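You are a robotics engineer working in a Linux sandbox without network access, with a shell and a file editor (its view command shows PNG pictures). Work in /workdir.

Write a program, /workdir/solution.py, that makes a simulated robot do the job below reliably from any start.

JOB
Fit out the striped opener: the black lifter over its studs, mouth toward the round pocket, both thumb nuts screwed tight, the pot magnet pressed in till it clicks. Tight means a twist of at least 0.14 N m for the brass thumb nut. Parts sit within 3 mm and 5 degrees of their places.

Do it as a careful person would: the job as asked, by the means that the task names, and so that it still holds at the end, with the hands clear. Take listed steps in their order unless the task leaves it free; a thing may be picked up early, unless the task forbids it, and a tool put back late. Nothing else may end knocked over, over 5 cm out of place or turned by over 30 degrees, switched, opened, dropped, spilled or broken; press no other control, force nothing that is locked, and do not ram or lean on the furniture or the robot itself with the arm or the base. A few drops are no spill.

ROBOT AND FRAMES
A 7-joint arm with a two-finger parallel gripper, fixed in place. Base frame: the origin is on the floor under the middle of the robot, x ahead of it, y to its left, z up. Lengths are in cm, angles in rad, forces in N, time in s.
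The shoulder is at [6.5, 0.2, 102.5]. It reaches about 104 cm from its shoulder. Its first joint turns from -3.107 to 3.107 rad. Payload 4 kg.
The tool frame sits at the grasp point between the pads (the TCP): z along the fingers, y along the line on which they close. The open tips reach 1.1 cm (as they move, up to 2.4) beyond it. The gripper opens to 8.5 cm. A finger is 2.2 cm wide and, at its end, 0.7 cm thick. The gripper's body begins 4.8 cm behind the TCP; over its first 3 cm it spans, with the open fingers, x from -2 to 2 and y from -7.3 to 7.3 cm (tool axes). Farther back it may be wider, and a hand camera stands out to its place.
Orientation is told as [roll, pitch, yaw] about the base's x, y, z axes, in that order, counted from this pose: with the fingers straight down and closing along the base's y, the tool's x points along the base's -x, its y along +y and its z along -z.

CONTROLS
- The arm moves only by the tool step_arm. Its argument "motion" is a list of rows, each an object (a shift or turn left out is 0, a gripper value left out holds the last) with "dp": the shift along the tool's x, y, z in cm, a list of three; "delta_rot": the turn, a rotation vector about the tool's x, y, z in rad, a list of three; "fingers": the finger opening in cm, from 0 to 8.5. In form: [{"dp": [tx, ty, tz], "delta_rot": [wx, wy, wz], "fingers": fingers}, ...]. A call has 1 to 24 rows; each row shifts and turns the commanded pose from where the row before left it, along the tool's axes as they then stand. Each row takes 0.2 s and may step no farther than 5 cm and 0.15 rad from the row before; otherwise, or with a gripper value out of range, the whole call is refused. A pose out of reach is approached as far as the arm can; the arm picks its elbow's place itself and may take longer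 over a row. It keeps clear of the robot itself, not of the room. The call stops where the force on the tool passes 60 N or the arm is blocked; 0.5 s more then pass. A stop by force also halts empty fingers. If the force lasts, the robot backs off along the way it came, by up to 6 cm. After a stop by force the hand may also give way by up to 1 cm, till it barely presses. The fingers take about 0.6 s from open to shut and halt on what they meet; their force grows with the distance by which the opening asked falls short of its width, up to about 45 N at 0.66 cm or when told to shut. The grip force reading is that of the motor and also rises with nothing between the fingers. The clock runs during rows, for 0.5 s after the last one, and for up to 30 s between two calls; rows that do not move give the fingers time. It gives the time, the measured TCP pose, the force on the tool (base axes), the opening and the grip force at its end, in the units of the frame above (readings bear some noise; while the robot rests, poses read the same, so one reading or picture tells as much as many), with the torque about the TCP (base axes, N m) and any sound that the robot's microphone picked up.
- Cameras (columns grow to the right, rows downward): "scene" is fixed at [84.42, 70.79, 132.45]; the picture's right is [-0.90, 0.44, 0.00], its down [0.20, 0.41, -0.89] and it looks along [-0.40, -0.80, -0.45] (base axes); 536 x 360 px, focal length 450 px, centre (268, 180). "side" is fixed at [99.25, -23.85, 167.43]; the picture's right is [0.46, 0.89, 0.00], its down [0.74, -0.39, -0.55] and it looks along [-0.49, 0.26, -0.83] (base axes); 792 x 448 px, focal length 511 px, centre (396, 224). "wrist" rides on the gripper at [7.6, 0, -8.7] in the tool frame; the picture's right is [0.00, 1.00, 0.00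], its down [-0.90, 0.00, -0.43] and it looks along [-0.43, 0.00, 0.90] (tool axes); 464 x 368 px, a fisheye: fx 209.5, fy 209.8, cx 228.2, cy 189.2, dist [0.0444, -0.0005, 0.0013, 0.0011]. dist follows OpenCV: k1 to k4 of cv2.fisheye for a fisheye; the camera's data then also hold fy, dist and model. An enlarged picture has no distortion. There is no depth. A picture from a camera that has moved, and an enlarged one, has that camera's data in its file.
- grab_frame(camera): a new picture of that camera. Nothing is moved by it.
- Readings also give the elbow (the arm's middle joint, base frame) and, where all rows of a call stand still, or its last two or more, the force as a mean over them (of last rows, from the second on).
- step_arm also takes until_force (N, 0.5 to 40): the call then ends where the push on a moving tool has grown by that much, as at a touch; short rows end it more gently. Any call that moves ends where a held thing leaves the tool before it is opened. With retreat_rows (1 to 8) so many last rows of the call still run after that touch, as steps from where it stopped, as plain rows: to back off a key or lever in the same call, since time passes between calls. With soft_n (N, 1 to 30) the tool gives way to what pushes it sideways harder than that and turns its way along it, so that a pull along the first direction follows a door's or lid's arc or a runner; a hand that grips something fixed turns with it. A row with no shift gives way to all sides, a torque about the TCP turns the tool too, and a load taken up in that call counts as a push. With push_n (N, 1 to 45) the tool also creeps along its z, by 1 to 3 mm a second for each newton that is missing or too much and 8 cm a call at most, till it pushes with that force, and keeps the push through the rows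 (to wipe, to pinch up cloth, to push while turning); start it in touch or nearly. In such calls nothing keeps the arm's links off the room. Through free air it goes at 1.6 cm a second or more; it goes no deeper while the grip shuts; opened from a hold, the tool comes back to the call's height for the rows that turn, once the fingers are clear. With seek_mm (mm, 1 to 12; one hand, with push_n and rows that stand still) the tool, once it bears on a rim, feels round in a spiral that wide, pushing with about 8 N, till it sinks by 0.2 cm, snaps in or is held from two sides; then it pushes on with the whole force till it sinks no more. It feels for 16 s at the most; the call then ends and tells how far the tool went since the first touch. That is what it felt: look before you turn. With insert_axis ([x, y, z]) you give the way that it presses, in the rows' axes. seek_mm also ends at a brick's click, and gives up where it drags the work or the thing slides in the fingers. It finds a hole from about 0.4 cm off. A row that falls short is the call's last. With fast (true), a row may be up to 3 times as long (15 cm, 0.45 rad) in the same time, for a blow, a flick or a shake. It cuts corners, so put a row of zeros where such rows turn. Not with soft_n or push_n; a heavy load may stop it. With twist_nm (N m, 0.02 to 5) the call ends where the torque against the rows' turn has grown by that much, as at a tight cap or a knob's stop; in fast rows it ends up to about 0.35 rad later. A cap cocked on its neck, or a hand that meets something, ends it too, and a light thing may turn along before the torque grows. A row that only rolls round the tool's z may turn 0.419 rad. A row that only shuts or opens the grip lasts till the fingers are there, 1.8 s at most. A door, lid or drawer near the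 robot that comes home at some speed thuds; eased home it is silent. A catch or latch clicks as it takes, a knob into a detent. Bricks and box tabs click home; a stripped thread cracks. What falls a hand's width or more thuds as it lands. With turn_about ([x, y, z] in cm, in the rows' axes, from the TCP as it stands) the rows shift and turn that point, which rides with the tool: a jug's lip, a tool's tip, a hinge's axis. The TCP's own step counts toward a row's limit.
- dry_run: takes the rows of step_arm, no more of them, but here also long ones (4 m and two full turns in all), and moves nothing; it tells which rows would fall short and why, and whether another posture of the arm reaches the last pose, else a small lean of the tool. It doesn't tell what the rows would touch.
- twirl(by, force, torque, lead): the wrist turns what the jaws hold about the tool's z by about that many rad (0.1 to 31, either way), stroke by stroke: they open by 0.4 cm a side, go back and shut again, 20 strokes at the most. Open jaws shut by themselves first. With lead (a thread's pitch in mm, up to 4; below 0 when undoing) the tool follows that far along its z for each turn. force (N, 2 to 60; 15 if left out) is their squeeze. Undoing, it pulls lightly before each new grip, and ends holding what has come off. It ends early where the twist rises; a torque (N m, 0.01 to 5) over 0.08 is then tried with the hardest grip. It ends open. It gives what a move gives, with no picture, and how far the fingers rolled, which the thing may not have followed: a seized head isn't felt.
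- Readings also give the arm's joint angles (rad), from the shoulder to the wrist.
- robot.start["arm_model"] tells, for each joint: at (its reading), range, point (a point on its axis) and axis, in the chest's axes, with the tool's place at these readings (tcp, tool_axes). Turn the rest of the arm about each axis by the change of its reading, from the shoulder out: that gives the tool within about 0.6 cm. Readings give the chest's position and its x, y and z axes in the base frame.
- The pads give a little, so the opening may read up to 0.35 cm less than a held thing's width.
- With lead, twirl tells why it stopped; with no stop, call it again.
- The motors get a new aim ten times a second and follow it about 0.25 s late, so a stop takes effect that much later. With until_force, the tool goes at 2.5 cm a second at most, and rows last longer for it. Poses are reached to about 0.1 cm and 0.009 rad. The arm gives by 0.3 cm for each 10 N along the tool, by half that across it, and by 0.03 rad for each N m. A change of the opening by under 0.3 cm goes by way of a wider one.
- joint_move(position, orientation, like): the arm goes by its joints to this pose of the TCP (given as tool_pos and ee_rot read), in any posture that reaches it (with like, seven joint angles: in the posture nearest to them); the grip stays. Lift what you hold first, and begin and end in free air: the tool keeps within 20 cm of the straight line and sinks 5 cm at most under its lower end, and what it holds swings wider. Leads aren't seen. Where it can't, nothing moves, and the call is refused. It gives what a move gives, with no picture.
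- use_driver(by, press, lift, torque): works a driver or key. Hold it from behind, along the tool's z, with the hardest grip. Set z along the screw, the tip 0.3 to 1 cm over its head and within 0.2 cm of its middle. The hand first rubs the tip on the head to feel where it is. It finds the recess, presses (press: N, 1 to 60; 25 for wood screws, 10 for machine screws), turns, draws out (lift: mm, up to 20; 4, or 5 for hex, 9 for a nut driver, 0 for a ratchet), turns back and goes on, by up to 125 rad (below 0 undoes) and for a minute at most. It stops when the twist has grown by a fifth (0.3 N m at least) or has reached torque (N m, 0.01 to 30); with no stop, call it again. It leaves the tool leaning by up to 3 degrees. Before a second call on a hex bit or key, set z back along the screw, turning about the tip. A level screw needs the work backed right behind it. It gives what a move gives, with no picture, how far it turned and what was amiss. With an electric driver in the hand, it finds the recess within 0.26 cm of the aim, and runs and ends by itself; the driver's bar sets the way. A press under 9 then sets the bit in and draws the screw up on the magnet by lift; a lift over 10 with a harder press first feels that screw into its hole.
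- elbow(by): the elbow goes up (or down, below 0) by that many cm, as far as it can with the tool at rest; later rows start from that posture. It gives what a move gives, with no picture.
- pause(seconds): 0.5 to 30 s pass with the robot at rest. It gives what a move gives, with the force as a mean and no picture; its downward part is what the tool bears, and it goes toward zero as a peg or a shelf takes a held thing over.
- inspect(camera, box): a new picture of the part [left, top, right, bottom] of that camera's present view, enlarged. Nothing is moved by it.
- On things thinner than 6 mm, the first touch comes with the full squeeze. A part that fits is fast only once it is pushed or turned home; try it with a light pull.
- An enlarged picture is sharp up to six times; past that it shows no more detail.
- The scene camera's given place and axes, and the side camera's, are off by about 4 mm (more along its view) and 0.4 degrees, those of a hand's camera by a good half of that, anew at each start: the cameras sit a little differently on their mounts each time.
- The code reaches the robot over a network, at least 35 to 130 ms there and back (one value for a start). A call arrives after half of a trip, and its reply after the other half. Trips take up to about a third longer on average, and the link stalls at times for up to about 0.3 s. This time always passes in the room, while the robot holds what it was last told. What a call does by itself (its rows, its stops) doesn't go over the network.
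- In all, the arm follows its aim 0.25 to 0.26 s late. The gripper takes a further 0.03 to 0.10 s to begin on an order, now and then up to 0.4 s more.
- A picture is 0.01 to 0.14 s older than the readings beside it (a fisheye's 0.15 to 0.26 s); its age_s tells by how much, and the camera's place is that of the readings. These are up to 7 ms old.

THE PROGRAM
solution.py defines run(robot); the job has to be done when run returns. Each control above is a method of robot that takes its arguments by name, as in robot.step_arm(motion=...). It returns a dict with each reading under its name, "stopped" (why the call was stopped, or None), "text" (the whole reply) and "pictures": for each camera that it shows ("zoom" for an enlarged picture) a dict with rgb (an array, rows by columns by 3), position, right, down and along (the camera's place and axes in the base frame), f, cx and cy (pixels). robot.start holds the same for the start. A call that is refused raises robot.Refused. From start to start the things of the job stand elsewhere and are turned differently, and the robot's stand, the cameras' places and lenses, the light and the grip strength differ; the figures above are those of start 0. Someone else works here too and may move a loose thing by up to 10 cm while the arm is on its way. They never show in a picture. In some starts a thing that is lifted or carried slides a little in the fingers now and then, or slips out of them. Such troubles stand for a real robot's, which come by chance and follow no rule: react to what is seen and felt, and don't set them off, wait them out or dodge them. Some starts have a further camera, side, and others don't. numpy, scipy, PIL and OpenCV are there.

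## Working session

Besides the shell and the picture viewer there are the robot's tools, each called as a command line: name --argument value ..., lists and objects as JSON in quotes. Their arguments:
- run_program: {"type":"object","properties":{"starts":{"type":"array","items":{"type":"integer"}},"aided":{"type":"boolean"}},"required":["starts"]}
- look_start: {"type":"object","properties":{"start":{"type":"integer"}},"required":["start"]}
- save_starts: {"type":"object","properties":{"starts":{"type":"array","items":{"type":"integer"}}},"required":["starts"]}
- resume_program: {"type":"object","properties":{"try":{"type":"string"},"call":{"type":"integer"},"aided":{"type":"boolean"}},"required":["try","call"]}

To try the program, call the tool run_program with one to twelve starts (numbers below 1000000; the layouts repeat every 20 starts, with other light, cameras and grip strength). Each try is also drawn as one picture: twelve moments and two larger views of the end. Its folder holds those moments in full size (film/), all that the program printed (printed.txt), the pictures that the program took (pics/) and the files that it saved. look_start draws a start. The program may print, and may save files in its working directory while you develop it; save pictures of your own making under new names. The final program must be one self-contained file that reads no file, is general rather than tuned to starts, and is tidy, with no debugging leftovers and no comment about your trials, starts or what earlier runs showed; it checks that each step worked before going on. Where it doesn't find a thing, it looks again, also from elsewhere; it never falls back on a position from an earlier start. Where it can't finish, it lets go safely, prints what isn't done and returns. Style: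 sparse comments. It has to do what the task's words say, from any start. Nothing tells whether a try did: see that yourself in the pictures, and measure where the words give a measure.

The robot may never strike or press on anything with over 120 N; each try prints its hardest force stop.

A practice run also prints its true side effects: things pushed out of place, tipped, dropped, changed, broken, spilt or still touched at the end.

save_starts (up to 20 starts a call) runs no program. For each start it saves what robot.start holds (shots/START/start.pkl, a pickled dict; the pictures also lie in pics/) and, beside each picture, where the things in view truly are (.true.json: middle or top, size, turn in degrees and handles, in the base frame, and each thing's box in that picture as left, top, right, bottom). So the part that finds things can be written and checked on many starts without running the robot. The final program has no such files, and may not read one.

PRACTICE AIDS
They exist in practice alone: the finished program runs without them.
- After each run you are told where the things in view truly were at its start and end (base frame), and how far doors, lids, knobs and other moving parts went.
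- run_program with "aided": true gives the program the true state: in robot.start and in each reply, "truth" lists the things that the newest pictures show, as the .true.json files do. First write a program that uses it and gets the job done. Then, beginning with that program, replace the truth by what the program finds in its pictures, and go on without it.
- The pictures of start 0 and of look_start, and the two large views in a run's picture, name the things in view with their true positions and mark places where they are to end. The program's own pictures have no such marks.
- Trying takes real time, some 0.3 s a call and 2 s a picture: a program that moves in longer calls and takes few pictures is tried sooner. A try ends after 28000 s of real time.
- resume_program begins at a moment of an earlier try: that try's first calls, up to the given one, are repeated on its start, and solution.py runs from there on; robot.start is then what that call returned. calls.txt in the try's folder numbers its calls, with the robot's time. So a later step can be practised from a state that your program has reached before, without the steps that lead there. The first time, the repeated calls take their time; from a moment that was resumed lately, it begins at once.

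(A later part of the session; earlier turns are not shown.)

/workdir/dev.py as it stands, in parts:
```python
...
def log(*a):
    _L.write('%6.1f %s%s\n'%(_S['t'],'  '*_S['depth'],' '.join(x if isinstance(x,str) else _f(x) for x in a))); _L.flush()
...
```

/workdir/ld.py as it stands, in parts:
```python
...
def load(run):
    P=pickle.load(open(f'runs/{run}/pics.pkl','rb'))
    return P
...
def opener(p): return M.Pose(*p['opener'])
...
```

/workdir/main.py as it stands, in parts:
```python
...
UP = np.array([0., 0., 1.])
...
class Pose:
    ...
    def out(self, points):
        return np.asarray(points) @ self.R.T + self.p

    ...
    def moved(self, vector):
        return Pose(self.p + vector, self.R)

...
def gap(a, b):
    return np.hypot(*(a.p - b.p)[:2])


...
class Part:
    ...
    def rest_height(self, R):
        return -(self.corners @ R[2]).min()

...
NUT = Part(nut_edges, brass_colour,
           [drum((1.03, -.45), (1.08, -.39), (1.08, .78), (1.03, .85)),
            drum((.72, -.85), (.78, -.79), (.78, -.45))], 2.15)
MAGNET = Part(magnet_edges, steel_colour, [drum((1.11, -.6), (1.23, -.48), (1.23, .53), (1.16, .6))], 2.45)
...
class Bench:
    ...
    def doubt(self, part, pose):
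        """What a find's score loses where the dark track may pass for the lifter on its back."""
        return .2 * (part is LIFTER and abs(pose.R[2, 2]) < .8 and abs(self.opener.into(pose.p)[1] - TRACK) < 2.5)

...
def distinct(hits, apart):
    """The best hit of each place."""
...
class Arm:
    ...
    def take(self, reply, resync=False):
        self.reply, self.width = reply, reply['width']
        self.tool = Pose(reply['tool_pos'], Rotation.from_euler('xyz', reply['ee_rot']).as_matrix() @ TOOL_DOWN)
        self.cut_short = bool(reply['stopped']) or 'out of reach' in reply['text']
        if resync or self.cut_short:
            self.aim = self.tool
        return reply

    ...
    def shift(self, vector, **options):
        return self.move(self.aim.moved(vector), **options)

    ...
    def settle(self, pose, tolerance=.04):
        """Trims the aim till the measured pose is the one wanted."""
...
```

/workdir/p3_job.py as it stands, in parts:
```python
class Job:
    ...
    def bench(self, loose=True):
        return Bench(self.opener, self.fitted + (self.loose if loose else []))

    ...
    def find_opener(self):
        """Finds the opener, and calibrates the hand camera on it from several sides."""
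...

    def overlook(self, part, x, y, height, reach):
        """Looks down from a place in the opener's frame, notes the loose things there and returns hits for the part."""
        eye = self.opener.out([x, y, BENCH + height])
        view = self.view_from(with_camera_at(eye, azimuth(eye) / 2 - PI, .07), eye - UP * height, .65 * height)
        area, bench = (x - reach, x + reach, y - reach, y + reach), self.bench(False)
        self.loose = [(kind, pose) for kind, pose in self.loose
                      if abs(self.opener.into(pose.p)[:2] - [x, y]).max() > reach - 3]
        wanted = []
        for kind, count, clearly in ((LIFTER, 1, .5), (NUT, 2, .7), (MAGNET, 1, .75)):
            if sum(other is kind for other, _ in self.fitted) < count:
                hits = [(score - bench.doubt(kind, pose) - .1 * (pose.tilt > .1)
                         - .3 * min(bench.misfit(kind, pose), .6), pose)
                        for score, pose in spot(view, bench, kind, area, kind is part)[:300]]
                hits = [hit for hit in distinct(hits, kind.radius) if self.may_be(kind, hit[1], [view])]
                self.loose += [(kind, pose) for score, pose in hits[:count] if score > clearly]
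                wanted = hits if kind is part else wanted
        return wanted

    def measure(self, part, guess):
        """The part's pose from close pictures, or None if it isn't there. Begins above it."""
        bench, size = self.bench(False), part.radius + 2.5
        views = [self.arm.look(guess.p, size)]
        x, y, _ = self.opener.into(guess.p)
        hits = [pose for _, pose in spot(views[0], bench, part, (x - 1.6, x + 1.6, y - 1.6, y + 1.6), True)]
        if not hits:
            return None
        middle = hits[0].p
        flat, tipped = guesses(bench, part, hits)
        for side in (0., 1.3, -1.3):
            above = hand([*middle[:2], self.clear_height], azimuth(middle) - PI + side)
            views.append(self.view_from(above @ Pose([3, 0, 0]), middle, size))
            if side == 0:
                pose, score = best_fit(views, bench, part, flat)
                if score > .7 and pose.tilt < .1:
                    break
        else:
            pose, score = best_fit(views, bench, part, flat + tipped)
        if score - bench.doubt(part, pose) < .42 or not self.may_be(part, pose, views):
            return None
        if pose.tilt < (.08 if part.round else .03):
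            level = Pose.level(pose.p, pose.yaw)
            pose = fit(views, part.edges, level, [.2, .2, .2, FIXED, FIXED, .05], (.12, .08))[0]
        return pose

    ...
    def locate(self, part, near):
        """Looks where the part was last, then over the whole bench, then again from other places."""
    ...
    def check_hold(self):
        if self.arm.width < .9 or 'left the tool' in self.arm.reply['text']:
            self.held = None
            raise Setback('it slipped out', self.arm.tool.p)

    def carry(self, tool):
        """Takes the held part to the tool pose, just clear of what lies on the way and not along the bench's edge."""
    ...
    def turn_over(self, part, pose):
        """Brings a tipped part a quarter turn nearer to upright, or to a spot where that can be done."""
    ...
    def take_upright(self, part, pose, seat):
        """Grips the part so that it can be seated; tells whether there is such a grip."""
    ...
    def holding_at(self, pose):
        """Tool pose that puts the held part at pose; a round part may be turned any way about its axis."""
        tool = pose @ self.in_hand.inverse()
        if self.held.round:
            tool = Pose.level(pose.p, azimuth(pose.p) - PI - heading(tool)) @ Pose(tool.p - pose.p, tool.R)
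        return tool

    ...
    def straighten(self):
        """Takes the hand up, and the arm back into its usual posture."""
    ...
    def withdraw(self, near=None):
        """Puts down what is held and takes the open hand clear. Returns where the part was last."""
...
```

View /workdir/pics/o.png

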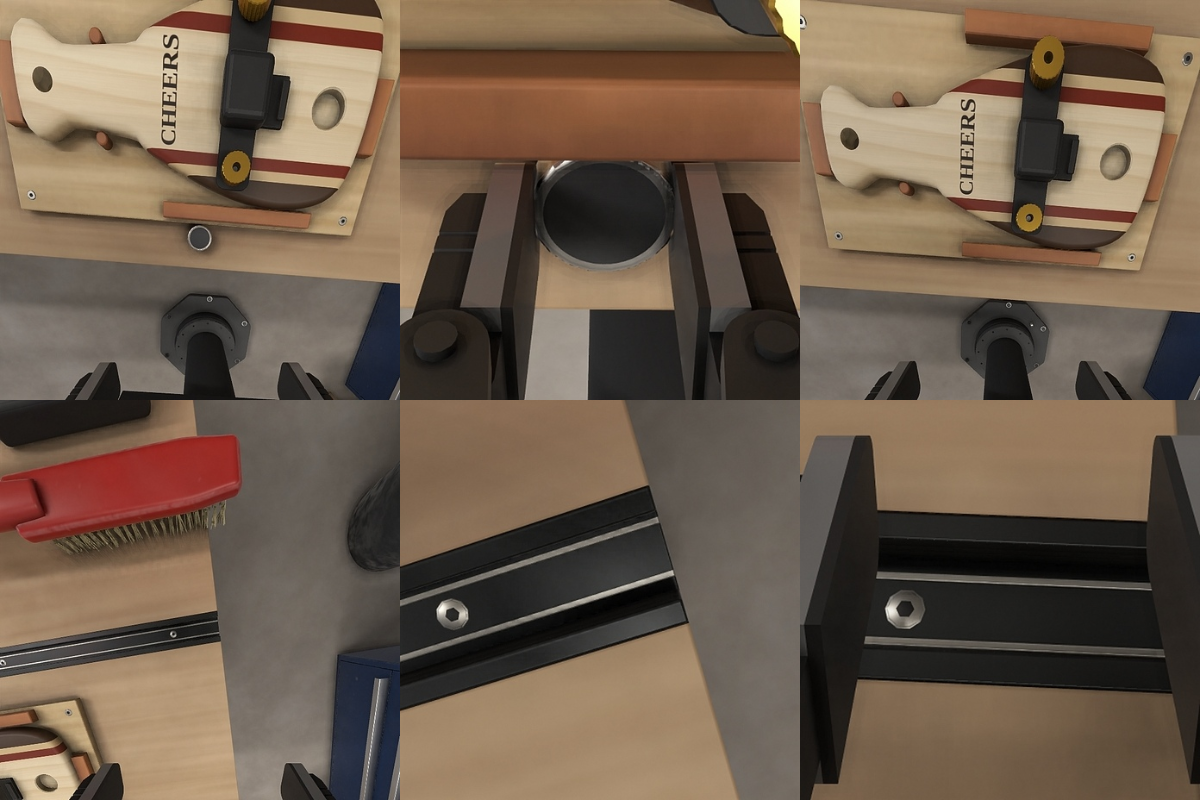

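```bash
cd /workdir && cat dev_drop.py build.sh summ.py; python3 - <<'E'
import pickle,glob,json
import numpy as np
for s in range(200,220):
    f=glob.glob(f'shots/{s}/pics/*scene.true.json')
    if not f: continue
    T={}
    for g in glob.glob(f'shots/{s}/pics/*.true.json'):
        d=json.load(open(g)); d=d if isinstance(d,list) else d.get('things',d)
        for t in d: T[(t['name'],tuple(t.get('centre',t.get('middle',[0]))))]=t
    o=[k[1] for k in T if 'opener' in k[0]][0]
    print(s%20,o,[(k[0][-6:],round(o[1]-k[1][1],1),round(k[1][0]-o[0],1)) for k in T if k[0] in('black lifter','brass thumb nut','pot magnet')])
E
```

```text
# ---------------- forced drops (development only) ----------------
_DROPS={'lifter':2,'thumb nut':4,'pot magnet':2}
_carry=Job.carry
def _dc(self,tool):
    import inspect
    if inspect.stack()[1].function=='insert' and _DROPS[self.held.name]>0 and tool.p[2]>=self.clear_height-.01:
        rng=_S.setdefault('rng',np.random.default_rng(int(abs(self.opener.p[0]*1000+self.opener.p[1]*77))))
        arm=self.arm; _DROPS[self.held.name]-=1
        mv=arm.move
        def cut(*poses,**kw):
            arm.move=mv; rows=arm.rows(poses,2.); k=min(max(int(len(rows)*rng.uniform(.15,1.1)),2),len(rows))
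            rows=rows[:k]+[{}]*2; j=max(k-rng.integers(0,4),1); rows[j]=dict(rows[j],fingers=float(arm.width+1.))
            log('FORCED DROP',self.held,k)
            for f in range(0,len(rows),24): arm.take(self.robot.step_arm(motion=rows[f:f+24]),True)
            arm.shift(UP*3); arm.grip(0)
        arm.move=cut
    return _carry(self,tool)
Job.carry=_dc
def _fn(self,near,stud):
    seat=Pose(stud+UP*(PLATE+.85+.62)); self.bring(NUT,seat,.45,near); off=self.inspect_seated(NUT,seat)
    if np.hypot(*off.p[:2])>.3 or off.tilt>.25 or off.p[2]>.3: raise Setback('it is not on its stud',self.opener.out(seat.p))
    self.fitted.append((NUT,self.opener@seat)); _DROPS['thumb nut']=2
Job.fit_nut=_fn; _wrap(Job,'fit_nut'); _DROPS['thumb nut']=2
#!/bin/sh
cd /workdir; cat p1_vision.py p1b_parts.py p2_arm.py p3_job.py > main.py; cat main.py "$@" > solution.py; python3 -m pyflakes main.py 2>/dev/null; python3 -c "import main"; wc -l main.py
import sys,glob,re
for d in sorted(glob.glob(f'runs/{sys.argv[1]}_start*'),key=lambda s:int(s.split('start')[1])):
    L=open(d+'/log.txt').read().split('\n'); out=[]; n=0; tq=None
    for l in L:
        if '> insert' in l: n=0
        if 'site_edges' in l: n+=1
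        if '< insert' in l: out.append('ins%d'%n)
        if '> tighten' in l: tq=''
        if tq is not None and re.search(r'w 2\.\d+',l) and 'torque grew' in l: tq+='*'
        if tq is not None and re.search(r'w 0\.00',l): tq+='0'
        if '> tighten' in l: t0=float(l.split()[0])
        if '< tighten' in l: out.append('T:%s%s/%ds'%(tq[:6],l.split()[-1][0],float(l.split()[0])-t0)); tq=None
        if '> turn_over' in l: out.append('flip')
        if 'FORCED' in l: out.append('DROP')
        if 'Traceback' in l: out.append('CRASH')
    F=max(sum(float(x)**2 for x in m.group(1).split(','))**.5 for l in L for m in [re.search(r' F \[([^\]]*)\]',l)] if m)
    print(d[5:],L[-2].split()[0],'F%.0f'%F,'reach',sum('out of reach' in l for l in L),' '.join(out))
0 (64.5, -1.5, 85.9) [('lifter', 21.9, 2.1), ('mb nut', -17.6, -2.0), ('mb nut', -28.8, -2.1), ('magnet', -18.2, 8.2)]
1 (49.5, 3.5, 85.9) [('lifter', 26.6, -2.1), ('mb nut', -23.0, -0.6), ('mb nut', -9.4, -11.9), ('magnet', -23.2, 4.3)]
2 (44.5, 13.5, 85.9) [('lifter', 28.6, 1.4), ('mb nut', -19.6, -8.4), ('mb nut', -18.8, -3.9), ('magnet', -20.2, 4.2)]
3 (54.5, 3.5, 85.9) [('lifter', 26.0, 1.2), ('mb nut', 1.3, -10.2), ('mb nut', -27.1, 10.8), ('magnet', -18.3, -1.8)]Traceback (most recent call last):
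  File "<stdin>", line 10, in <module>
IndexError: list index out of range
```

```bash
cd /workdir && python3 - <<'E'
s=open('p3_job.py').read()
s=s.replace('''    def overlook(self, part, x, y, height, reach):''','''    def missed(self, pose):
        """What a find's score loses for the grips that have failed at its place."""
        return .05 * sum(gap(pose, tool) < 4.5 for tool in self.failed_grasps)

    def overlook(self, part, x, y, height, reach):''')
s=s.replace('''                wanted = hits if kind is part else wanted
        return wanted''','''                wanted = hits if kind is part else wanted
        return distinct([(score - self.missed(pose), pose) for score, pose in wanted], part.radius)''')
s=s.replace('''        if score - bench.doubt(part, pose) < .42 or''','''        if score - bench.doubt(part, pose) - self.missed(pose) < .42 or''')
open('p3_job.py','w').write(s)
E
cat > dev_edge.py <<'E'

# ---------------- drop heights at the fence (development only) ----------------
def _exp(robot):
    job=Job(robot); arm=job.arm; job.find_opener()
    rng=np.random.default_rng(int(abs(job.opener.p[0]*1000+job.opener.p[1]*77)))
    left={NUT:2,MAGNET:1}; n=0
    for part in (MAGNET,NUT):
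        near=None; k=0; bad=0
        while left[part] and k<(9 if part is MAGNET else 10) and bad<8 and _S['t']<1500:
            try:
                pose=job.locate(part,near)
                if not job.take_upright(part,pose,job.opener):
                    near=job.turn_over(part,pose); job.straighten(); bad+=.3; continue
                x=rng.choice([rng.uniform(-1.5,0),rng.uniform(7.2,10.8)],p=[.3,.7]); y=-10.4+rng.uniform(0,1.5); h=(.7,3.4)[(n+int(job.opener.p[0]))%2]; j=int(rng.integers(1,4))
                at=job.opener@Pose([x,y,-.3+h+part.rest_height(np.eye(3))])
                tool=job.holding_at(at); job.carry(tool); arm.settle(tool,.15); job.check_hold()
                rows=arm.rows([tool.moved(job.opener.R[:,1]*1.5*i) for i in range(1,5)],2.)+[{}]*3
                rows[j]=dict(rows[j],fingers=float(arm.width+1.))
                text=arm.take(robot.step_arm(motion=rows),True)['text']; job.held=None
                arm.shift(UP*4); text+=arm.reply['text']; text+=arm.take(robot.pause(seconds=2))['text']
                near=at.p; n+=1; k+=1; lost='thud' in text; left[part]-=lost; job.failed_grasps=[]
                log('EDGE',part,'x %.1f y %.1f h %.1f j %d lost %d'%(x,y,h,j,lost))
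                if lost: near=None
                job.straighten()
            except (Setback,robot.Refused) as e:
                log('SETBACK',str(e)); near=job.withdraw(getattr(e,'near',None)); bad+=1 if near is not None else 4
    job.withdraw()
_run=_exp
E
./build.sh dev.py dev_edge.py
```

```text
1209 main.py
```

run_program --starts '[300,302,304,308,309,311,313,315,316,318,320,322]' --aided true

```text
start 300: the program ran to its end; ended at 1330 s after 676 calls; force stops 0; side effects: none; picture: runs/028_start300/film.png
truly, at the start (base frame, cm): black lifter middle [66.6, -23.4, 84.1], turned -117.0 degrees; brass thumb nut middle [62.5, 16.1, 83.8], turned 11.0 degrees; brass thumb nut middle [62.4, 27.3, 83.8], turned 14.0 degrees; pot magnet middle [72.7, 16.7, 83.6], turned 153.0 degrees; striped opener middle [64.5, -1.5, 85.9], turned -90.0 degrees
truly, at the end (base frame, cm): black lifter middle [66.6, -23.4, 84.1], turned -117.0 degrees; brass thumb nut middle [63.7, 17.2, 84.1], turned -170.0 degrees; brass thumb nut middle [58.4, -0.2, 85.3], turned -22.0 degrees; pot magnet middle [59.8, 1.7, 85.4], turned -115.0 degrees; striped opener middle [64.5, -1.5, 85.8], turned -90.0 degrees; straight bit middle [85.8, 14.3, 83.4], turned -6.0 degrees; sander switch middle [91.8, 3.7, 94.3], slid to 0.0 (shut 0.0, open 1.4); orbital sander middle [92.5, -4.3, 90.3], turned -90.0 degrees; router switch middle [97.0, 15.0, 88.7], turned to -0.0 degrees (shut 0.0, open 30.0); sander pad middle [92.5, -0.5, 83.7], turned to -0.0 degrees (shut 0.0, open 360.0); battery pack middle [92.5, -8.9, 93.5], turned -90.0 degrees; battery latch middle [92.5, -12.7, 92.1], turned to 0.0 degrees (shut 0.0, open 60.0)
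truly, parts that move: sander switch slides from 0 (shut) to 14 (open) mm: 0 at the start, 0 to 0 on the way, 0 at the end; battery latch turns from 0 (shut) to 60 (open) degrees: 0 at the start, 0 to 0 on the way, 0 at the end; sander pad turns from 0 (shut) to 360 (open) degrees: -0 at the start, -0 to -0 on the way, -0 at the end; router switch turns from 0 (shut) to 30 (open) degrees: -0 at the start, -0 to -0 on the way, -0 at the end; home key slides from 0 (shut) to 3 (open) mm: -0 at the start, -0 to -0 on the way, -0 at the end; bit change key slides from 0 (shut) to 3 (open) mm: -0 at the start, -0 to -0 on the way, -0 at the end; jog forward key slides from 0 (shut) to 3 (open) mm: -0 at the start, -0 to -0 on the way, -0 at the end; bit height handwheel turns from 0 (shut) to 360 (open) degrees: -0 at the start, -0 to -0 on the way, -0 at the end

start 302: the program ran to its end; ended at 1517 s after 816 calls; force stops 0; side effects: none; picture: runs/028_start302/film.png
truly, at the start (base frame, cm): black lifter middle [45.9, -15.1, 84.1], turned -28.0 degrees; brass thumb nut middle [36.2, 33.1, 83.8], turned -95.0 degrees; brass thumb nut middle [40.6, 32.3, 83.8], turned 152.0 degrees; pot magnet middle [48.7, 33.7, 83.6], turned -159.0 degrees; striped opener middle [44.5, 13.5, 85.9], turned -90.0 degrees; sander switch middle [71.8, 18.7, 94.3], slid to 0.0 (shut 0.0, open 1.4)
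truly, at the end (base frame, cm): black lifter middle [46.3, -14.6, 84.1], turned -29.0 degrees; brass thumb nut middle [37.5, 38.7, 84.1], turned 46.0 degrees; brass thumb nut middle [37.7, -8.4, 86.5], turned 165.0 degrees; pot magnet middle [37.7, -8.6, 84.2], turned 165.0 degrees; bit height handwheel middle [32.5, 54.0, 74.9], turned to -0.0 degrees (shut 0.0, open 360.0); striped opener middle [44.5, 13.5, 85.8], turned -90.0 degrees; straight bit middle [65.8, 29.3, 83.4], turned -6.0 degrees; sander switch middle [71.8, 18.7, 94.3], slid to 0.0 (shut 0.0, open 1.4); router switch middle [77.0, 30.0, 88.7], turned to -0.0 degrees (shut 0.0, open 30.0)
truly, parts that move: sander switch slides from 0 (shut) to 14 (open) mm: 0 at the start, 0 to 0 on the way, 0 at the end; battery latch turns from 0 (shut) to 60 (open) degrees: 0 at the start, 0 to 0 on the way, 0 at the end; sander pad turns from 0 (shut) to 360 (open) degrees: -0 at the start, -0 to -0 on the way, -0 at the end; home key slides from 0 (shut) to 3 (open) mm: -0 at the start, -0 to -0 on the way, -0 at the end; router switch turns from 0 (shut) to 30 (open) degrees: -0 at the start, -0 to -0 on the way, -0 at the end; bit change key slides from 0 (shut) to 3 (open) mm: -0 at the start, -0 to -0 on the way, -0 at the end; jog forward key slides from 0 (shut) to 3 (open) mm: -0 at the start, -0 to -0 on the way, -0 at the end; bit height handwheel turns from 0 (shut) to 360 (open) degrees: -0 at the start, -0 to -0 on the way, -0 at the end

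start 304: the program ran to its end; ended at 1386 s after 764 calls; force stops 1, the hardest at 60 N; side effects: none; picture: runs/028_start304/film.png
truly, at the start (base frame, cm): black lifter middle [49.8, -14.0, 84.1], turned -46.0 degrees; brass thumb nut middle [46.0, 35.0, 83.8], turned 172.0 degrees; brass thumb nut middle [38.5, 22.5, 83.8], turned 126.0 degrees; pot magnet middle [40.4, 29.4, 83.6], turned 62.0 degrees; striped opener middle [49.5, 8.5, 85.9], turned -90.0 degrees
truly, at the end (base frame, cm): black lifter middle [49.8, -14.0, 84.1], turned -46.0 degrees; brass thumb nut middle [42.9, 8.6, 86.0], turned -110.0 degrees; brass thumb nut middle [20.8, 8.8, 5.4], turned 6.0 degrees; pot magnet middle [43.7, 10.8, 84.8], turned -130.0 degrees; striped opener middle [49.5, 8.5, 85.8], turned -90.0 degrees; sander switch middle [76.8, 13.7, 94.3], slid to 0.0 (shut 0.0, open 1.4); straight bit middle [70.8, 24.3, 83.4], turned -6.0 degrees; battery pack middle [77.5, 1.1, 93.5], turned -90.0 degrees; orbital sander middle [77.5, 5.7, 90.3], turned -90.0 degrees; battery latch middle [77.5, -2.7, 92.1], turned to 0.0 degrees (shut 0.0, open 60.0); sander pad middle [77.5, 9.5, 83.7], turned to -0.0 degrees (shut 0.0, open 360.0); hand brush middle [73.2, -13.0, 86.9], turned -90.0 degrees
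truly, parts that move: sander switch slides from 0 (shut) to 14 (open) mm: 0 at the start, 0 to 0 on the way, 0 at the end; battery latch turns from 0 (shut) to 60 (open) degrees: 0 at the start, 0 to 0 on the way, 0 at the end; sander pad turns from 0 (shut) to 360 (open) degrees: -0 at the start, -0 to -0 on the way, -0 at the end; router switch turns from 0 (shut) to 30 (open) degrees: -0 at the start, -0 to -0 on the way, -0 at the end; home key slides from 0 (shut) to 3 (open) mm: -0 at the start, -0 to -0 on the way, -0 at the end; bit change key slides from 0 (shut) to 3 (open) mm: -0 at the start, -0 to -0 on the way, -0 at the end; jog forward key slides from 0 (shut) to 3 (open) mm: -0 at the start, -0 to -0 on the way, -0 at the end; bit height handwheel turns from 0 (shut) to 360 (open) degrees: -0 at the start, -0 to -0 on the way, -0 at the end

start 308: the program ran to its end; ended at 1261 s after 693 calls; force stops 0; side effects: none; picture: runs/028_start308/film.png
truly, at the start (base frame, cm): black lifter middle [51.5, -19.7, 84.1], turned 165.0 degrees; brass thumb nut middle [46.1, 34.7, 83.8], turned -125.0 degrees; brass thumb nut middle [45.2, 25.1, 83.8], turned 137.0 degrees; pot magnet middle [51.4, 29.8, 83.6], turned 70.0 degrees; striped opener middle [49.5, 3.5, 85.9], turned -90.0 degrees; hand brush middle [73.2, -18.0, 86.9], turned -90.0 degrees; battery latch middle [77.5, -7.7, 92.1], turned to 0.0 degrees (shut 0.0, open 60.0); battery pack middle [77.5, -3.9, 93.5], turned -90.0 degrees
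truly, at the end (base frame, cm): black lifter middle [51.5, -19.7, 84.1], turned 165.0 degrees; brass thumb nut middle [43.9, 6.3, 85.3], turned -179.0 degrees; brass thumb nut middle [45.2, 25.1, 83.8], turned 137.0 degrees; pot magnet middle [36.9, -9.2, 84.3], turned 60.0 degrees; striped opener middle [49.5, 3.5, 85.8], turned -90.0 degrees; straight bit middle [70.8, 19.3, 83.4], turned -6.0 degrees; sander switch middle [76.8, 8.7, 94.3], slid to 0.0 (shut 0.0, open 1.4); orbital sander middle [77.5, 0.7, 90.3], turned -90.0 degrees; battery pack middle [77.5, -3.9, 93.5], turned -90.0 degrees; sander pad middle [77.5, 4.5, 83.7], turned to -0.0 degrees (shut 0.0, open 360.0); battery latch middle [77.5, -7.7, 92.1], turned to 0.0 degrees (shut 0.0, open 60.0); router switch middle [82.0, 20.0, 88.7], turned to -0.0 degrees (shut 0.0, open 30.0); hand brush middle [73.2, -18.0, 86.9], turned -90.0 degrees
truly, parts that move: battery latch turns from 0 (shut) to 60 (open) degrees: 0 at the start, 0 to 0 on the way, 0 at the end; sander switch slides from 0 (shut) to 14 (open) mm: 0 at the start, 0 to 0 on the way, 0 at the end; sander pad turns from 0 (shut) to 360 (open) degrees: -0 at the start, -0 to -0 on the way, -0 at the end; router switch turns from 0 (shut) to 30 (open) degrees: -0 at the start, -0 to -0 on the way, -0 at the end; home key slides from 0 (shut) to 3 (open) mm: -0 at the start, -0 to -0 on the way, -0 at the end; bit change key slides from 0 (shut) to 3 (open) mm: -0 at the start, -0 to -0 on the way, -0 at the end; jog forward key slides from 0 (shut) to 3 (open) mm: -0 at the start, -0 to -0 on the way, -0 at the end; bit height handwheel turns from 0 (shut) to 360 (open) degrees: -0 at the start, -0 to -0 on the way, -0 at the end

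start 309: the program ran to its end; ended at 1508 s after 744 calls; force stops 0; side effects: none; picture: runs/028_start309/film.png
truly, at the start (base frame, cm): black lifter middle [63.9, -16.9, 84.1], turned -84.0 degrees; brass thumb nut middle [47.7, 38.4, 83.8], turned -161.0 degrees; brass thumb nut middle [52.4, -9.7, 83.8], turned -17.0 degrees; pot magnet middle [43.6, 18.1, 83.6], turned -79.0 degrees; striped opener middle [54.5, 8.5, 85.9], turned -90.0 degrees; sander switch middle [81.8, 13.7, 94.3], slid to 0.0 (shut 0.0, open 1.4); straight bit middle [75.8, 24.3, 83.4], turned -6.0 degrees
truly, at the end (base frame, cm): black lifter middle [63.1, -16.6, 84.1], turned -75.0 degrees; brass thumb nut middle [47.8, 0.4, 86.9], turned 124.0 degrees; brass thumb nut middle [42.2, 1.4, 83.8], turned 112.0 degrees; pot magnet middle [48.7, 10.0, 85.4], turned 47.0 degrees; striped opener middle [54.5, 8.5, 85.8], turned -90.0 degrees; battery pack middle [82.5, 1.1, 93.5], turned -90.0 degrees; battery latch middle [82.5, -2.7, 92.1], turned to 0.0 degrees (shut 0.0, open 60.0); hand brush middle [78.2, -13.0, 86.9], turned -90.0 degrees; orbital sander middle [82.5, 5.7, 90.3], turned -90.0 degrees; sander switch middle [81.8, 13.7, 94.3], slid to 0.0 (shut 0.0, open 1.4); sander pad middle [82.5, 9.5, 83.7], turned to -0.0 degrees (shut 0.0, open 360.0); straight bit middle [75.8, 24.3, 83.4], turned -6.0 degrees; home key middle [87.2, -12.9, 87.1], slid to -0.0 (shut 0.0, open 0.3); bit change key middle [87.2, -18.1, 87.1], slid to -0.0 (shut 0.0, open 0.3); router switch middle [87.0, 25.0, 88.7], turned to -0.0 degrees (shut 0.0, open 30.0); jog forward key middle [91.0, -15.5, 87.1], slid to -0.0 (shut 0.0, open 0.3)
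truly, parts that move: sander switch slides from 0 (shut) to 14 (open) mm: 0 at the start, 0 to 0 on the way, 0 at the end; battery latch turns from 0 (shut) to 60 (open) degrees: 0 at the start, 0 to 0 on the way, 0 at the end; sander pad turns from 0 (shut) to 360 (open) degrees: -0 at the start, -0 to -0 on the way, -0 at the end; router switch turns from 0 (shut) to 30 (open) degrees: -0 at the start, -0 to -0 on the way, -0 at the end; home key slides from 0 (shut) to 3 (open) mm: -0 at the start, -0 to -0 on the way, -0 at the end; bit change key slides from 0 (shut) to 3 (open) mm: -0 at the start, -0 to -0 on the way, -0 at the end; jog forward key slides from 0 (shut) to 3 (open) mm: -0 at the start, -0 to -0 on the way, -0 at the end; bit height handwheel turns from 0 (shut) to 360 (open) degrees: -0 at the start, -0 to -0 on the way, -0 at the end

start 311: the program ran to its end; ended at 1246 s after 638 calls; force stops 0; side effects: none; picture: runs/028_start311/film.png
truly, at the start (base frame, cm): black lifter middle [57.1, -14.7, 84.1], turned -54.0 degrees; brass thumb nut middle [56.9, 39.1, 83.8], turned 176.0 degrees; brass thumb nut middle [65.3, 30.6, 83.8], turned -151.0 degrees; pot magnet middle [47.7, 13.3, 83.6], turned -36.0 degrees; striped opener middle [59.5, 8.5, 85.9], turned -90.0 degrees
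truly, at the end (base frame, cm): 
truly, parts that move: sander switch slides from 0 (shut) to 14 (open) mm: 0 at the start, 0 to 0 on the way, 0 at the end; battery latch turns from 0 (shut) to 60 (open) degrees: 0 at the start, 0 to 0 on the way, 0 at the end; sander pad turns from 0 (shut) to 360 (open) degrees: -0 at the start, -0 to -0 on the way, -0 at the end; router switch turns from 0 (shut) to 30 (open) degrees: -0 at the start, -0 to -0 on the way, -0 at the end; jog left key slides from 0 (shut) to 3 (open) mm: -0 at the start, -0 to -0 on the way, -0 at the end; bit height handwheel turns from 0 (shut) to 360 (open) degrees: -0 at the start, -0 to -0 on the way, -0 at the end; infeed featherboard slides from 0 (shut) to 22 (open) mm: 0 at the start, 0 to 0 on the way, 0 at the end

start 313: the program ran to its end; ended at 1524 s after 755 calls; force stops 0; side effects: none; picture: runs/028_start313/film.png
truly, at the start (base frame, cm): black lifter middle [50.5, -27.2, 84.1], turned -134.0 degrees; brass thumb nut middle [43.7, 19.3, 83.8], turned 12.0 degrees; brass thumb nut middle [60.3, 25.0, 83.8], turned 6.0 degrees; pot magnet middle [44.0, 28.0, 83.6], turned 39.0 degrees; bit height handwheel middle [37.5, 39.0, 74.9], turned to -0.0 degrees (shut 0.0, open 360.0); striped opener middle [49.5, -1.5, 85.9], turned -90.0 degrees
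truly, at the end (base frame, cm): black lifter middle [50.5, -27.2, 84.1], turned -134.0 degrees; brass thumb nut middle [42.5, 27.8, 83.8], turned 16.0 degrees; brass thumb nut middle [60.3, 25.0, 83.8], turned 6.0 degrees; pot magnet middle [43.5, 1.2, 85.5], turned -31.0 degrees; bit height handwheel middle [37.5, 39.0, 74.9], turned to -0.0 degrees (shut 0.0, open 360.0); striped opener middle [49.5, -1.5, 85.8], turned -90.0 degrees; straight bit middle [70.8, 14.3, 83.4], turned -6.0 degrees; sander switch middle [76.8, 3.7, 94.3], slid to 0.0 (shut 0.0, open 1.4); router switch middle [82.0, 15.0, 88.7], turned to -0.0 degrees (shut 0.0, open 30.0)
truly, parts that move: bit height handwheel turns from 0 (shut) to 360 (open) degrees: -0 at the start, -0 to -0 on the way, -0 at the end; sander switch slides from 0 (shut) to 14 (open) mm: 0 at the start, 0 to 0 on the way, 0 at the end; battery latch turns from 0 (shut) to 60 (open) degrees: 0 at the start, 0 to 0 on the way, 0 at the end; sander pad turns from 0 (shut) to 360 (open) degrees: -0 at the start, -0 to -0 on the way, -0 at the end; router switch turns from 0 (shut) to 30 (open) degrees: -0 at the start, -0 to -0 on the way, -0 at the end; home key slides from 0 (shut) to 3 (open) mm: -0 at the start, -0 to -0 on the way, -0 at the end; bit change key slides from 0 (shut) to 3 (open) mm: -0 at the start, -0 to -0 on the way, -0 at the end; jog forward key slides from 0 (shut) to 3 (open) mm: -0 at the start, -0 to -0 on the way, -0 at the end

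start 315: the program ran to its end; ended at 937 s after 497 calls; force stops 0; side effects: none; picture: runs/028_start315/film.png
truly, at the start (base frame, cm): black lifter middle [50.1, -17.7, 84.1], turned 105.0 degrees; brass thumb nut middle [46.1, 28.3, 83.8], turned -100.0 degrees; brass thumb nut middle [42.7, 23.7, 83.8], turned -76.0 degrees; pot magnet middle [37.6, 20.6, 83.6], turned 48.0 degrees; striped opener middle [49.5, 3.5, 85.9], turned -90.0 degrees
truly, at the end (base frame, cm): black lifter middle [50.1, -17.7, 84.1], turned 105.0 degrees; brass thumb nut middle [50.5, 28.5, 84.1], turned -150.0 degrees; brass thumb nut middle [44.1, 6.5, 85.3], turned -158.0 degrees; pot magnet middle [43.7, -7.2, 86.7], turned -31.0 degrees; striped opener middle [49.5, 3.5, 85.8], turned -90.0 degrees; straight bit middle [70.8, 19.3, 83.4], turned -6.0 degrees; sander switch middle [76.8, 8.7, 94.3], slid to 0.0 (shut 0.0, open 1.4); orbital sander middle [77.5, 0.7, 90.3], turned -90.0 degrees; battery pack middle [77.5, -3.9, 93.5], turned -90.0 degrees; sander pad middle [77.5, 4.5, 83.7], turned to -0.0 degrees (shut 0.0, open 360.0); battery latch middle [77.5, -7.7, 92.1], turned to 0.0 degrees (shut 0.0, open 60.0); router switch middle [82.0, 20.0, 88.7], turned to -0.0 degrees (shut 0.0, open 30.0); hand brush middle [73.2, -18.0, 86.9], turned -90.0 degrees; bit height handwheel middle [37.5, 44.0, 74.9], turned to -0.0 degrees (shut 0.0, open 360.0)
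truly, parts that move: sander switch slides from 0 (shut) to 14 (open) mm: 0 at the start, 0 to 0 on the way, 0 at the end; battery latch turns from 0 (shut) to 60 (open) degrees: 0 at the start, 0 to 0 on the way, 0 at the end; sander pad turns from 0 (shut) to 360 (open) degrees: -0 at the start, -0 to -0 on the way, -0 at the end; router switch turns from 0 (shut) to 30 (open) degrees: -0 at the start, -0 to -0 on the way, -0 at the end; home key slides from 0 (shut) to 3 (open) mm: -0 at the start, -0 to -0 on the way, -0 at the end; jog forward key slides from 0 (shut) to 3 (open) mm: -0 at the start, -0 to -0 on the way, -0 at the end; bit height handwheel turns from 0 (shut) to 360 (open) degrees: -0 at the start, -0 to -0 on the way, -0 at the end; jog left key slides from 0 (shut) to 3 (open) mm: -0 at the start, -0 to -0 on the way, -0 at the end

start 316: the program ran to its end; ended at 1385 s after 707 calls; force stops 0; side effects: thumb nut on the floor; picture: runs/028_start316/film.png
truly, at the start (base frame, cm): black lifter middle [57.6, -19.4, 84.1], turned -113.0 degrees; brass thumb nut middle [60.4, 30.2, 83.8], turned -151.0 degrees; brass thumb nut middle [56.2, 38.0, 83.8], turned -105.0 degrees; pot magnet middle [51.9, 22.1, 83.6], turned 75.0 degrees; striped opener middle [49.5, 3.5, 85.9], turned -90.0 degrees
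truly, at the end (base frame, cm): black lifter middle [57.6, -19.4, 84.1], turned -113.0 degrees; brass thumb nut middle [-118.9, -99.6, 1.1], turned 45.0 degrees; brass thumb nut middle [43.7, 7.0, 85.0], turned -139.0 degrees; pot magnet middle [44.7, 9.3, 85.4], turned 54.0 degrees; striped opener middle [49.5, 3.5, 85.8], turned -90.0 degrees; straight bit middle [70.8, 19.3, 83.4], turned -6.0 degrees; sander switch middle [76.8, 8.7, 94.3], slid to 0.0 (shut 0.0, open 1.4); orbital sander middle [77.5, 0.7, 90.3], turned -90.0 degrees; battery pack middle [77.5, -3.9, 93.5], turned -90.0 degrees; sander pad middle [77.5, 4.5, 83.7], turned to -0.0 degrees (shut 0.0, open 360.0); router switch middle [82.0, 20.0, 88.7], turned to -0.0 degrees (shut 0.0, open 30.0); hand brush middle [73.2, -18.0, 86.9], turned -90.0 degrees
truly, parts that move: sander switch slides from 0 (shut) to 14 (open) mm: 0 at the start, 0 to 0 on the way, 0 at the end; battery latch turns from 0 (shut) to 60 (open) degrees: 0 at the start, 0 to 0 on the way, 0 at the end; sander pad turns from 0 (shut) to 360 (open) degrees: -0 at the start, -0 to -0 on the way, -0 at the end; router switch turns from 0 (shut) to 30 (open) degrees: -0 at the start, -0 to -0 on the way, -0 at the end; home key slides from 0 (shut) to 3 (open) mm: -0 at the start, -0 to -0 on the way, -0 at the end; bit change key slides from 0 (shut) to 3 (open) mm: -0 at the start, -0 to -0 on the way, -0 at the end; jog forward key slides from 0 (shut) to 3 (open) mm: -0 at the start, -0 to -0 on the way, -0 at the end; bit height handwheel turns from 0 (shut) to 360 (open) degrees: -0 at the start, -0 to -0 on the way, -0 at the end

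start 318: the program ran to its end; ended at 1620 s after 788 calls; force stops 0; side effects: none; picture: runs/028_start318/film.png
truly, at the start (base frame, cm): black lifter middle [56.2, -13.8, 84.1], turned -91.0 degrees; brass thumb nut middle [68.1, 27.0, 83.8], turned 9.0 degrees; brass thumb nut middle [63.3, 29.2, 83.8], turned -90.0 degrees; pot magnet middle [51.4, 29.0, 83.6], turned 169.0 degrees; striped opener middle [59.5, 8.5, 85.9], turned -90.0 degrees
truly, at the end (base frame, cm): black lifter middle [56.2, -13.8, 84.1], turned -91.0 degrees; brass thumb nut middle [68.1, 27.0, 83.8], turned 9.0 degrees; brass thumb nut middle [63.3, 29.2, 83.8], turned -90.0 degrees; pot magnet middle [52.8, 9.6, 85.4], turned 54.0 degrees; striped opener middle [59.5, 8.5, 85.8], turned -90.0 degrees
truly, parts that move: sander switch slides from 0 (shut) to 14 (open) mm: 0 at the start, 0 to 0 on the way, 0 at the end; battery latch turns from 0 (shut) to 60 (open) degrees: 0 at the start, 0 to 0 on the way, 0 at the end; sander pad turns from 0 (shut) to 360 (open) degrees: -0 at the start, -0 to -0 on the way, -0 at the end; router switch turns from 0 (shut) to 30 (open) degrees: -0 at the start, -0 to -0 on the way, -0 at the end; home key slides from 0 (shut) to 3 (open) mm: -0 at the start, -0 to -0 on the way, -0 at the end; bit change key slides from 0 (shut) to 3 (open) mm: -0 at the start, -0 to -0 on the way, -0 at the end; jog forward key slides from 0 (shut) to 3 (open) mm: -0 at the start, -0 to -0 on the way, -0 at the end; bit height handwheel turns from 0 (shut) to 360 (open) degrees: -0 at the start, -0 to -0 on the way, -0 at the end

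start 320: the program ran to its end; ended at 1556 s after 756 calls; force stops 0; side effects: thumb nut on the floor; picture: runs/028_start320/film.png
truly, at the start (base frame, cm): black lifter middle [66.6, -23.4, 84.1], turned -117.0 degrees; brass thumb nut middle [62.5, 16.1, 83.8], turned 11.0 degrees; brass thumb nut middle [62.4, 27.3, 83.8], turned 14.0 degrees; pot magnet middle [72.7, 16.7, 83.6], turned 153.0 degrees; striped opener middle [64.5, -1.5, 85.9], turned -90.0 degrees
truly, at the end (base frame, cm): black lifter middle [66.6, -23.4, 84.1], turned -117.0 degrees; brass thumb nut middle [57.2, 22.1, 83.8], turned 89.0 degrees; brass thumb nut middle [20.1, -87.2, 1.1], turned -78.0 degrees; pot magnet middle [54.2, -10.4, 83.6], turned 118.0 degrees; bit height handwheel middle [52.5, 39.0, 74.9], turned to -0.0 degrees (shut 0.0, open 360.0); striped opener middle [64.5, -1.5, 85.9], turned -90.0 degrees; straight bit middle [85.8, 14.3, 83.4], turned -6.0 degrees; sander switch middle [91.8, 3.7, 94.3], slid to 0.0 (shut 0.0, open 1.4); router switch middle [97.0, 15.0, 88.7], turned to -0.0 degrees (shut 0.0, open 30.0)
truly, parts that move: sander switch slides from 0 (shut) to 14 (open) mm: 0 at the start, 0 to 0 on the way, 0 at the end; sander pad turns from 0 (shut) to 360 (open) degrees: -0 at the start, -0 to -0 on the way, -0 at the end; router switch turns from 0 (shut) to 30 (open) degrees: -0 at the start, -0 to -0 on the way, -0 at the end; home key slides from 0 (shut) to 3 (open) mm: -0 at the start, -0 to -0 on the way, -0 at the end; bit change key slides from 0 (shut) to 3 (open) mm: -0 at the start, -0 to -0 on the way, -0 at the end; jog forward key slides from 0 (shut) to 3 (open) mm: -0 at the start, -0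 to -0 on the way, -0 at the end; jog down key slides from 0 (shut) to 3 (open) mm: -0 at the start, -0 to -0 on the way, -0 at the end; bit height handwheel turns from 0 (shut) to 360 (open) degrees: -0 at the start, -0 to -0 on the way, -0 at the end

start 322: the program ran to its end; ended at 1271 s after 659 calls; force stops 0; side effects: thumb nut on the floor; thumb nut on the floor; picture: runs/028_start322/film.png
truly, at the start (base frame, cm): black lifter middle [45.9, -15.1, 84.1], turned -28.0 degrees; brass thumb nut middle [36.2, 33.1, 83.8], turned -95.0 degrees; brass thumb nut middle [40.6, 32.3, 83.8], turned 152.0 degrees; pot magnet middle [48.7, 33.7, 83.6], turned -159.0 degrees; striped opener middle [44.5, 13.5, 85.9], turned -90.0 degrees; bit height handwheel middle [32.5, 54.0, 74.9], turned to -0.0 degrees (shut 0.0, open 360.0)
truly, at the end (base frame, cm): black lifter middle [45.9, -15.1, 84.1], turned -28.0 degrees; brass thumb nut middle [-82.2, 71.2, 0.8], turned -172.0 degrees; brass thumb nut middle [20.8, 133.6, 1.1], turned 92.0 degrees; pot magnet middle [38.0, 14.4, 85.3], turned -159.0 degrees; bit height handwheel middle [32.5, 54.0, 74.9], turned to -0.0 degrees (shut 0.0, open 360.0); striped opener middle [44.5, 13.5, 85.8], turned -90.0 degrees; straight bit middle [65.8, 29.3, 83.4], turned -6.0 degrees
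truly, parts that move: bit height handwheel turns from 0 (shut) to 360 (open) degrees: -0 at the start, -0 to -0 on the way, -0 at the end; battery latch turns from 0 (shut) to 60 (open) degrees: 0 at the start, 0 to 0 on the way, 0 at the end; sander pad turns from 0 (shut) to 360 (open) degrees: -0 at the start, -0 to -0 on the way, -0 at the end; home key slides from 0 (shut) to 3 (open) mm: -0 at the start, -0 to -0 on the way, -0 at the end; bit change key slides from 0 (shut) to 3 (open) mm: -0 at the start, -0 to -0 on the way, -0 at the end; router switch turns from 0 (shut) to 30 (open) degrees: -0 at the start, -0 to -0 on the way, -0 at the end; sander switch slides from 0 (shut) to 14 (open) mm: 0 at the start, 0 to 0 on the way, 0 at the end; infeed featherboard slides from 0 (shut) to 22 (open) mm: 0 at the start, 0 to 0 on the way, 0 at the end
```

```bash
cd /workdir && cat > t37.py <<'E'
import glob,re,sys,collections
st=collections.defaultdict(lambda:[0,0]); 
for f in sorted(glob.glob(f'runs/{sys.argv[1]}_start*/log.txt')):
    L=open(f).read().split('\n'); out=[]
    for l in L:
        m=re.search(r'EDGE (\w+) \w+ x (\S+) y (\S+) h (\S+) j (\d) lost (\d)',l)
        if m:
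            k=(m[1],m[4],m[5]); st[k][0]+=1; st[k][1]+=int(m[6]); out.append(m[1][0]+('L' if m[4]=='0.7' else 'H')+m[5]+('!' if m[6]=='1' else ''))
        if 'SETBACK' in l: out.append('['+l.split('SETBACK')[1].strip()[:14]+']')
        if '> turn_over' in l: out.append('f')
    print(f[9:17],' '.join(out))
for k in sorted(st): print(k,st[k])
E
python3 t37.py 028
```

```text
start300 [it has moved] [the hand does ] pL3 pH2 f [something is i] f [something is i] f [something is i] f f pL2 [it slipped out] f f pH2 f [something is i] [it slipped out] tL3 tH3 f f tL3 f [something is i] f [something is i] f [something is i] f [something is i] f [something is i] f [something is i] f [it slipped out]
start302 pL3 pH1 pL3 f [something is i] f [something is i] f [something is i] f [something is i] f [something is i] f [something is i] f f [the grip misse] f pH3 pL1 f f [the grip misse] tH3 tL2 tH3 tL3 tH1 f [it has moved] tL1 f f tH3 tL1 f f
start304 pH2 f pL3 pH3 [it slipped out] [the grip misse] [something is i] [something is i] [something is i] [something is i] [the grip misse] [something is i] tL3 tH1 tL3 tH2 tL3 tH1 f f tL1 f [it slipped out] f [it slipped out] f f [it slipped out] f [it slipped out] f [it slipped out] f f tH3! f tL2 [the hand does ]
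start308 pH2 f f pL1 pH2 pL3 pH1 pL3 pH3 f f [it has moved] pL1 pH1 tL3 tH3 tL2 f f tH2 tL2 f [something is i] f [something is i] f [something is i] f [something is i] f [something is i] f [something is i] f [something is i] f [something is i]
start309 [it slipped out] pL1 f f [the grip misse] f pH1 f [something is i] f [something is i] f [something is i] f [the grip misse] f [it has moved] f [something is i] [it slipped out] tL2 tH1
start311 pH2 pL1 pH3 pL2 pH2 [something is i] [the grip misse] [the grip misse] [it has moved] pL1 pH3 pL2 pH3 tL2 f f tH3 f tL3 tH2 f [something is i] f [something is i] f [something is i] f [something is i] f [something is i] f [something is i] f [something is i] tL2 f
start313 [it has moved] pH3 pL2 pH1 pL3 pH3 pL2 f [something is i] f [something is i] f [something is i] f [something is i] f [the grip misse] [it was not fou] tH1 f f
start315 [it has moved] pH1 pL3 pH3 [it slipped out] pL2 pH3 pL1 pH3 pL3 pH2 tL2 f [it slipped out] f [it slipped out] tH3 f [something is i] f [something is i] f [something is i] f [something is i] f [something is i] f [something is i]
start316 pH3 pL1 pH3 f [something is i] f [something is i] f [something is i] f [something is i] f [something is i] f [something is i] f [it has moved] f [it has moved] [it slipped out] [it has moved] tL2 tH1 tL2! tH2 [something is i] [something is i] [something is i] [something is i] [something is i] [something is i]
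start318 pH2 pL2 pH1 pL3 pH1 pL2 pH3 pL3 [it was not fou] f [the grip misse] f [the grip misse] [it was not fou]
start320 pL2 [it slipped out] f [the grip misse] f [the grip misse] f [the grip misse] f [the grip misse] f [the grip misse] f [the grip misse] [it was not fou] tH2 tL3 f tH1! f [it slipped out] f
start322 pL2 pH1 [it slipped out] pL2 [something is i] [something is i] [something is i] [something is i] [something is i] [something is i] f [the grip misse] tH2 tL3 tH3 tL1 f [it slipped out] f [it slipped out] f f tH3 [it slipped out] tL2 [it slipped out] tH2 f f tL1! [it was not fou]
('pot', '0.7', '1') [8, 0]
('pot', '0.7', '2') [11, 0]
('pot', '0.7', '3') [11, 0]
('pot', '3.4', '1') [9, 0]
('pot', '3.4', '2') [9, 0]
('pot', '3.4', '3') [14, 0]
('thumb', '0.7', '1') [5, 1]
('thumb', '0.7', '2') [11, 1]
('thumb', '0.7', '3') [10, 0]
('thumb', '3.4', '1') [7, 1]
('thumb', '3.4', '2') [7, 0]
('thumb', '3.4', '3') [10, 1]
```

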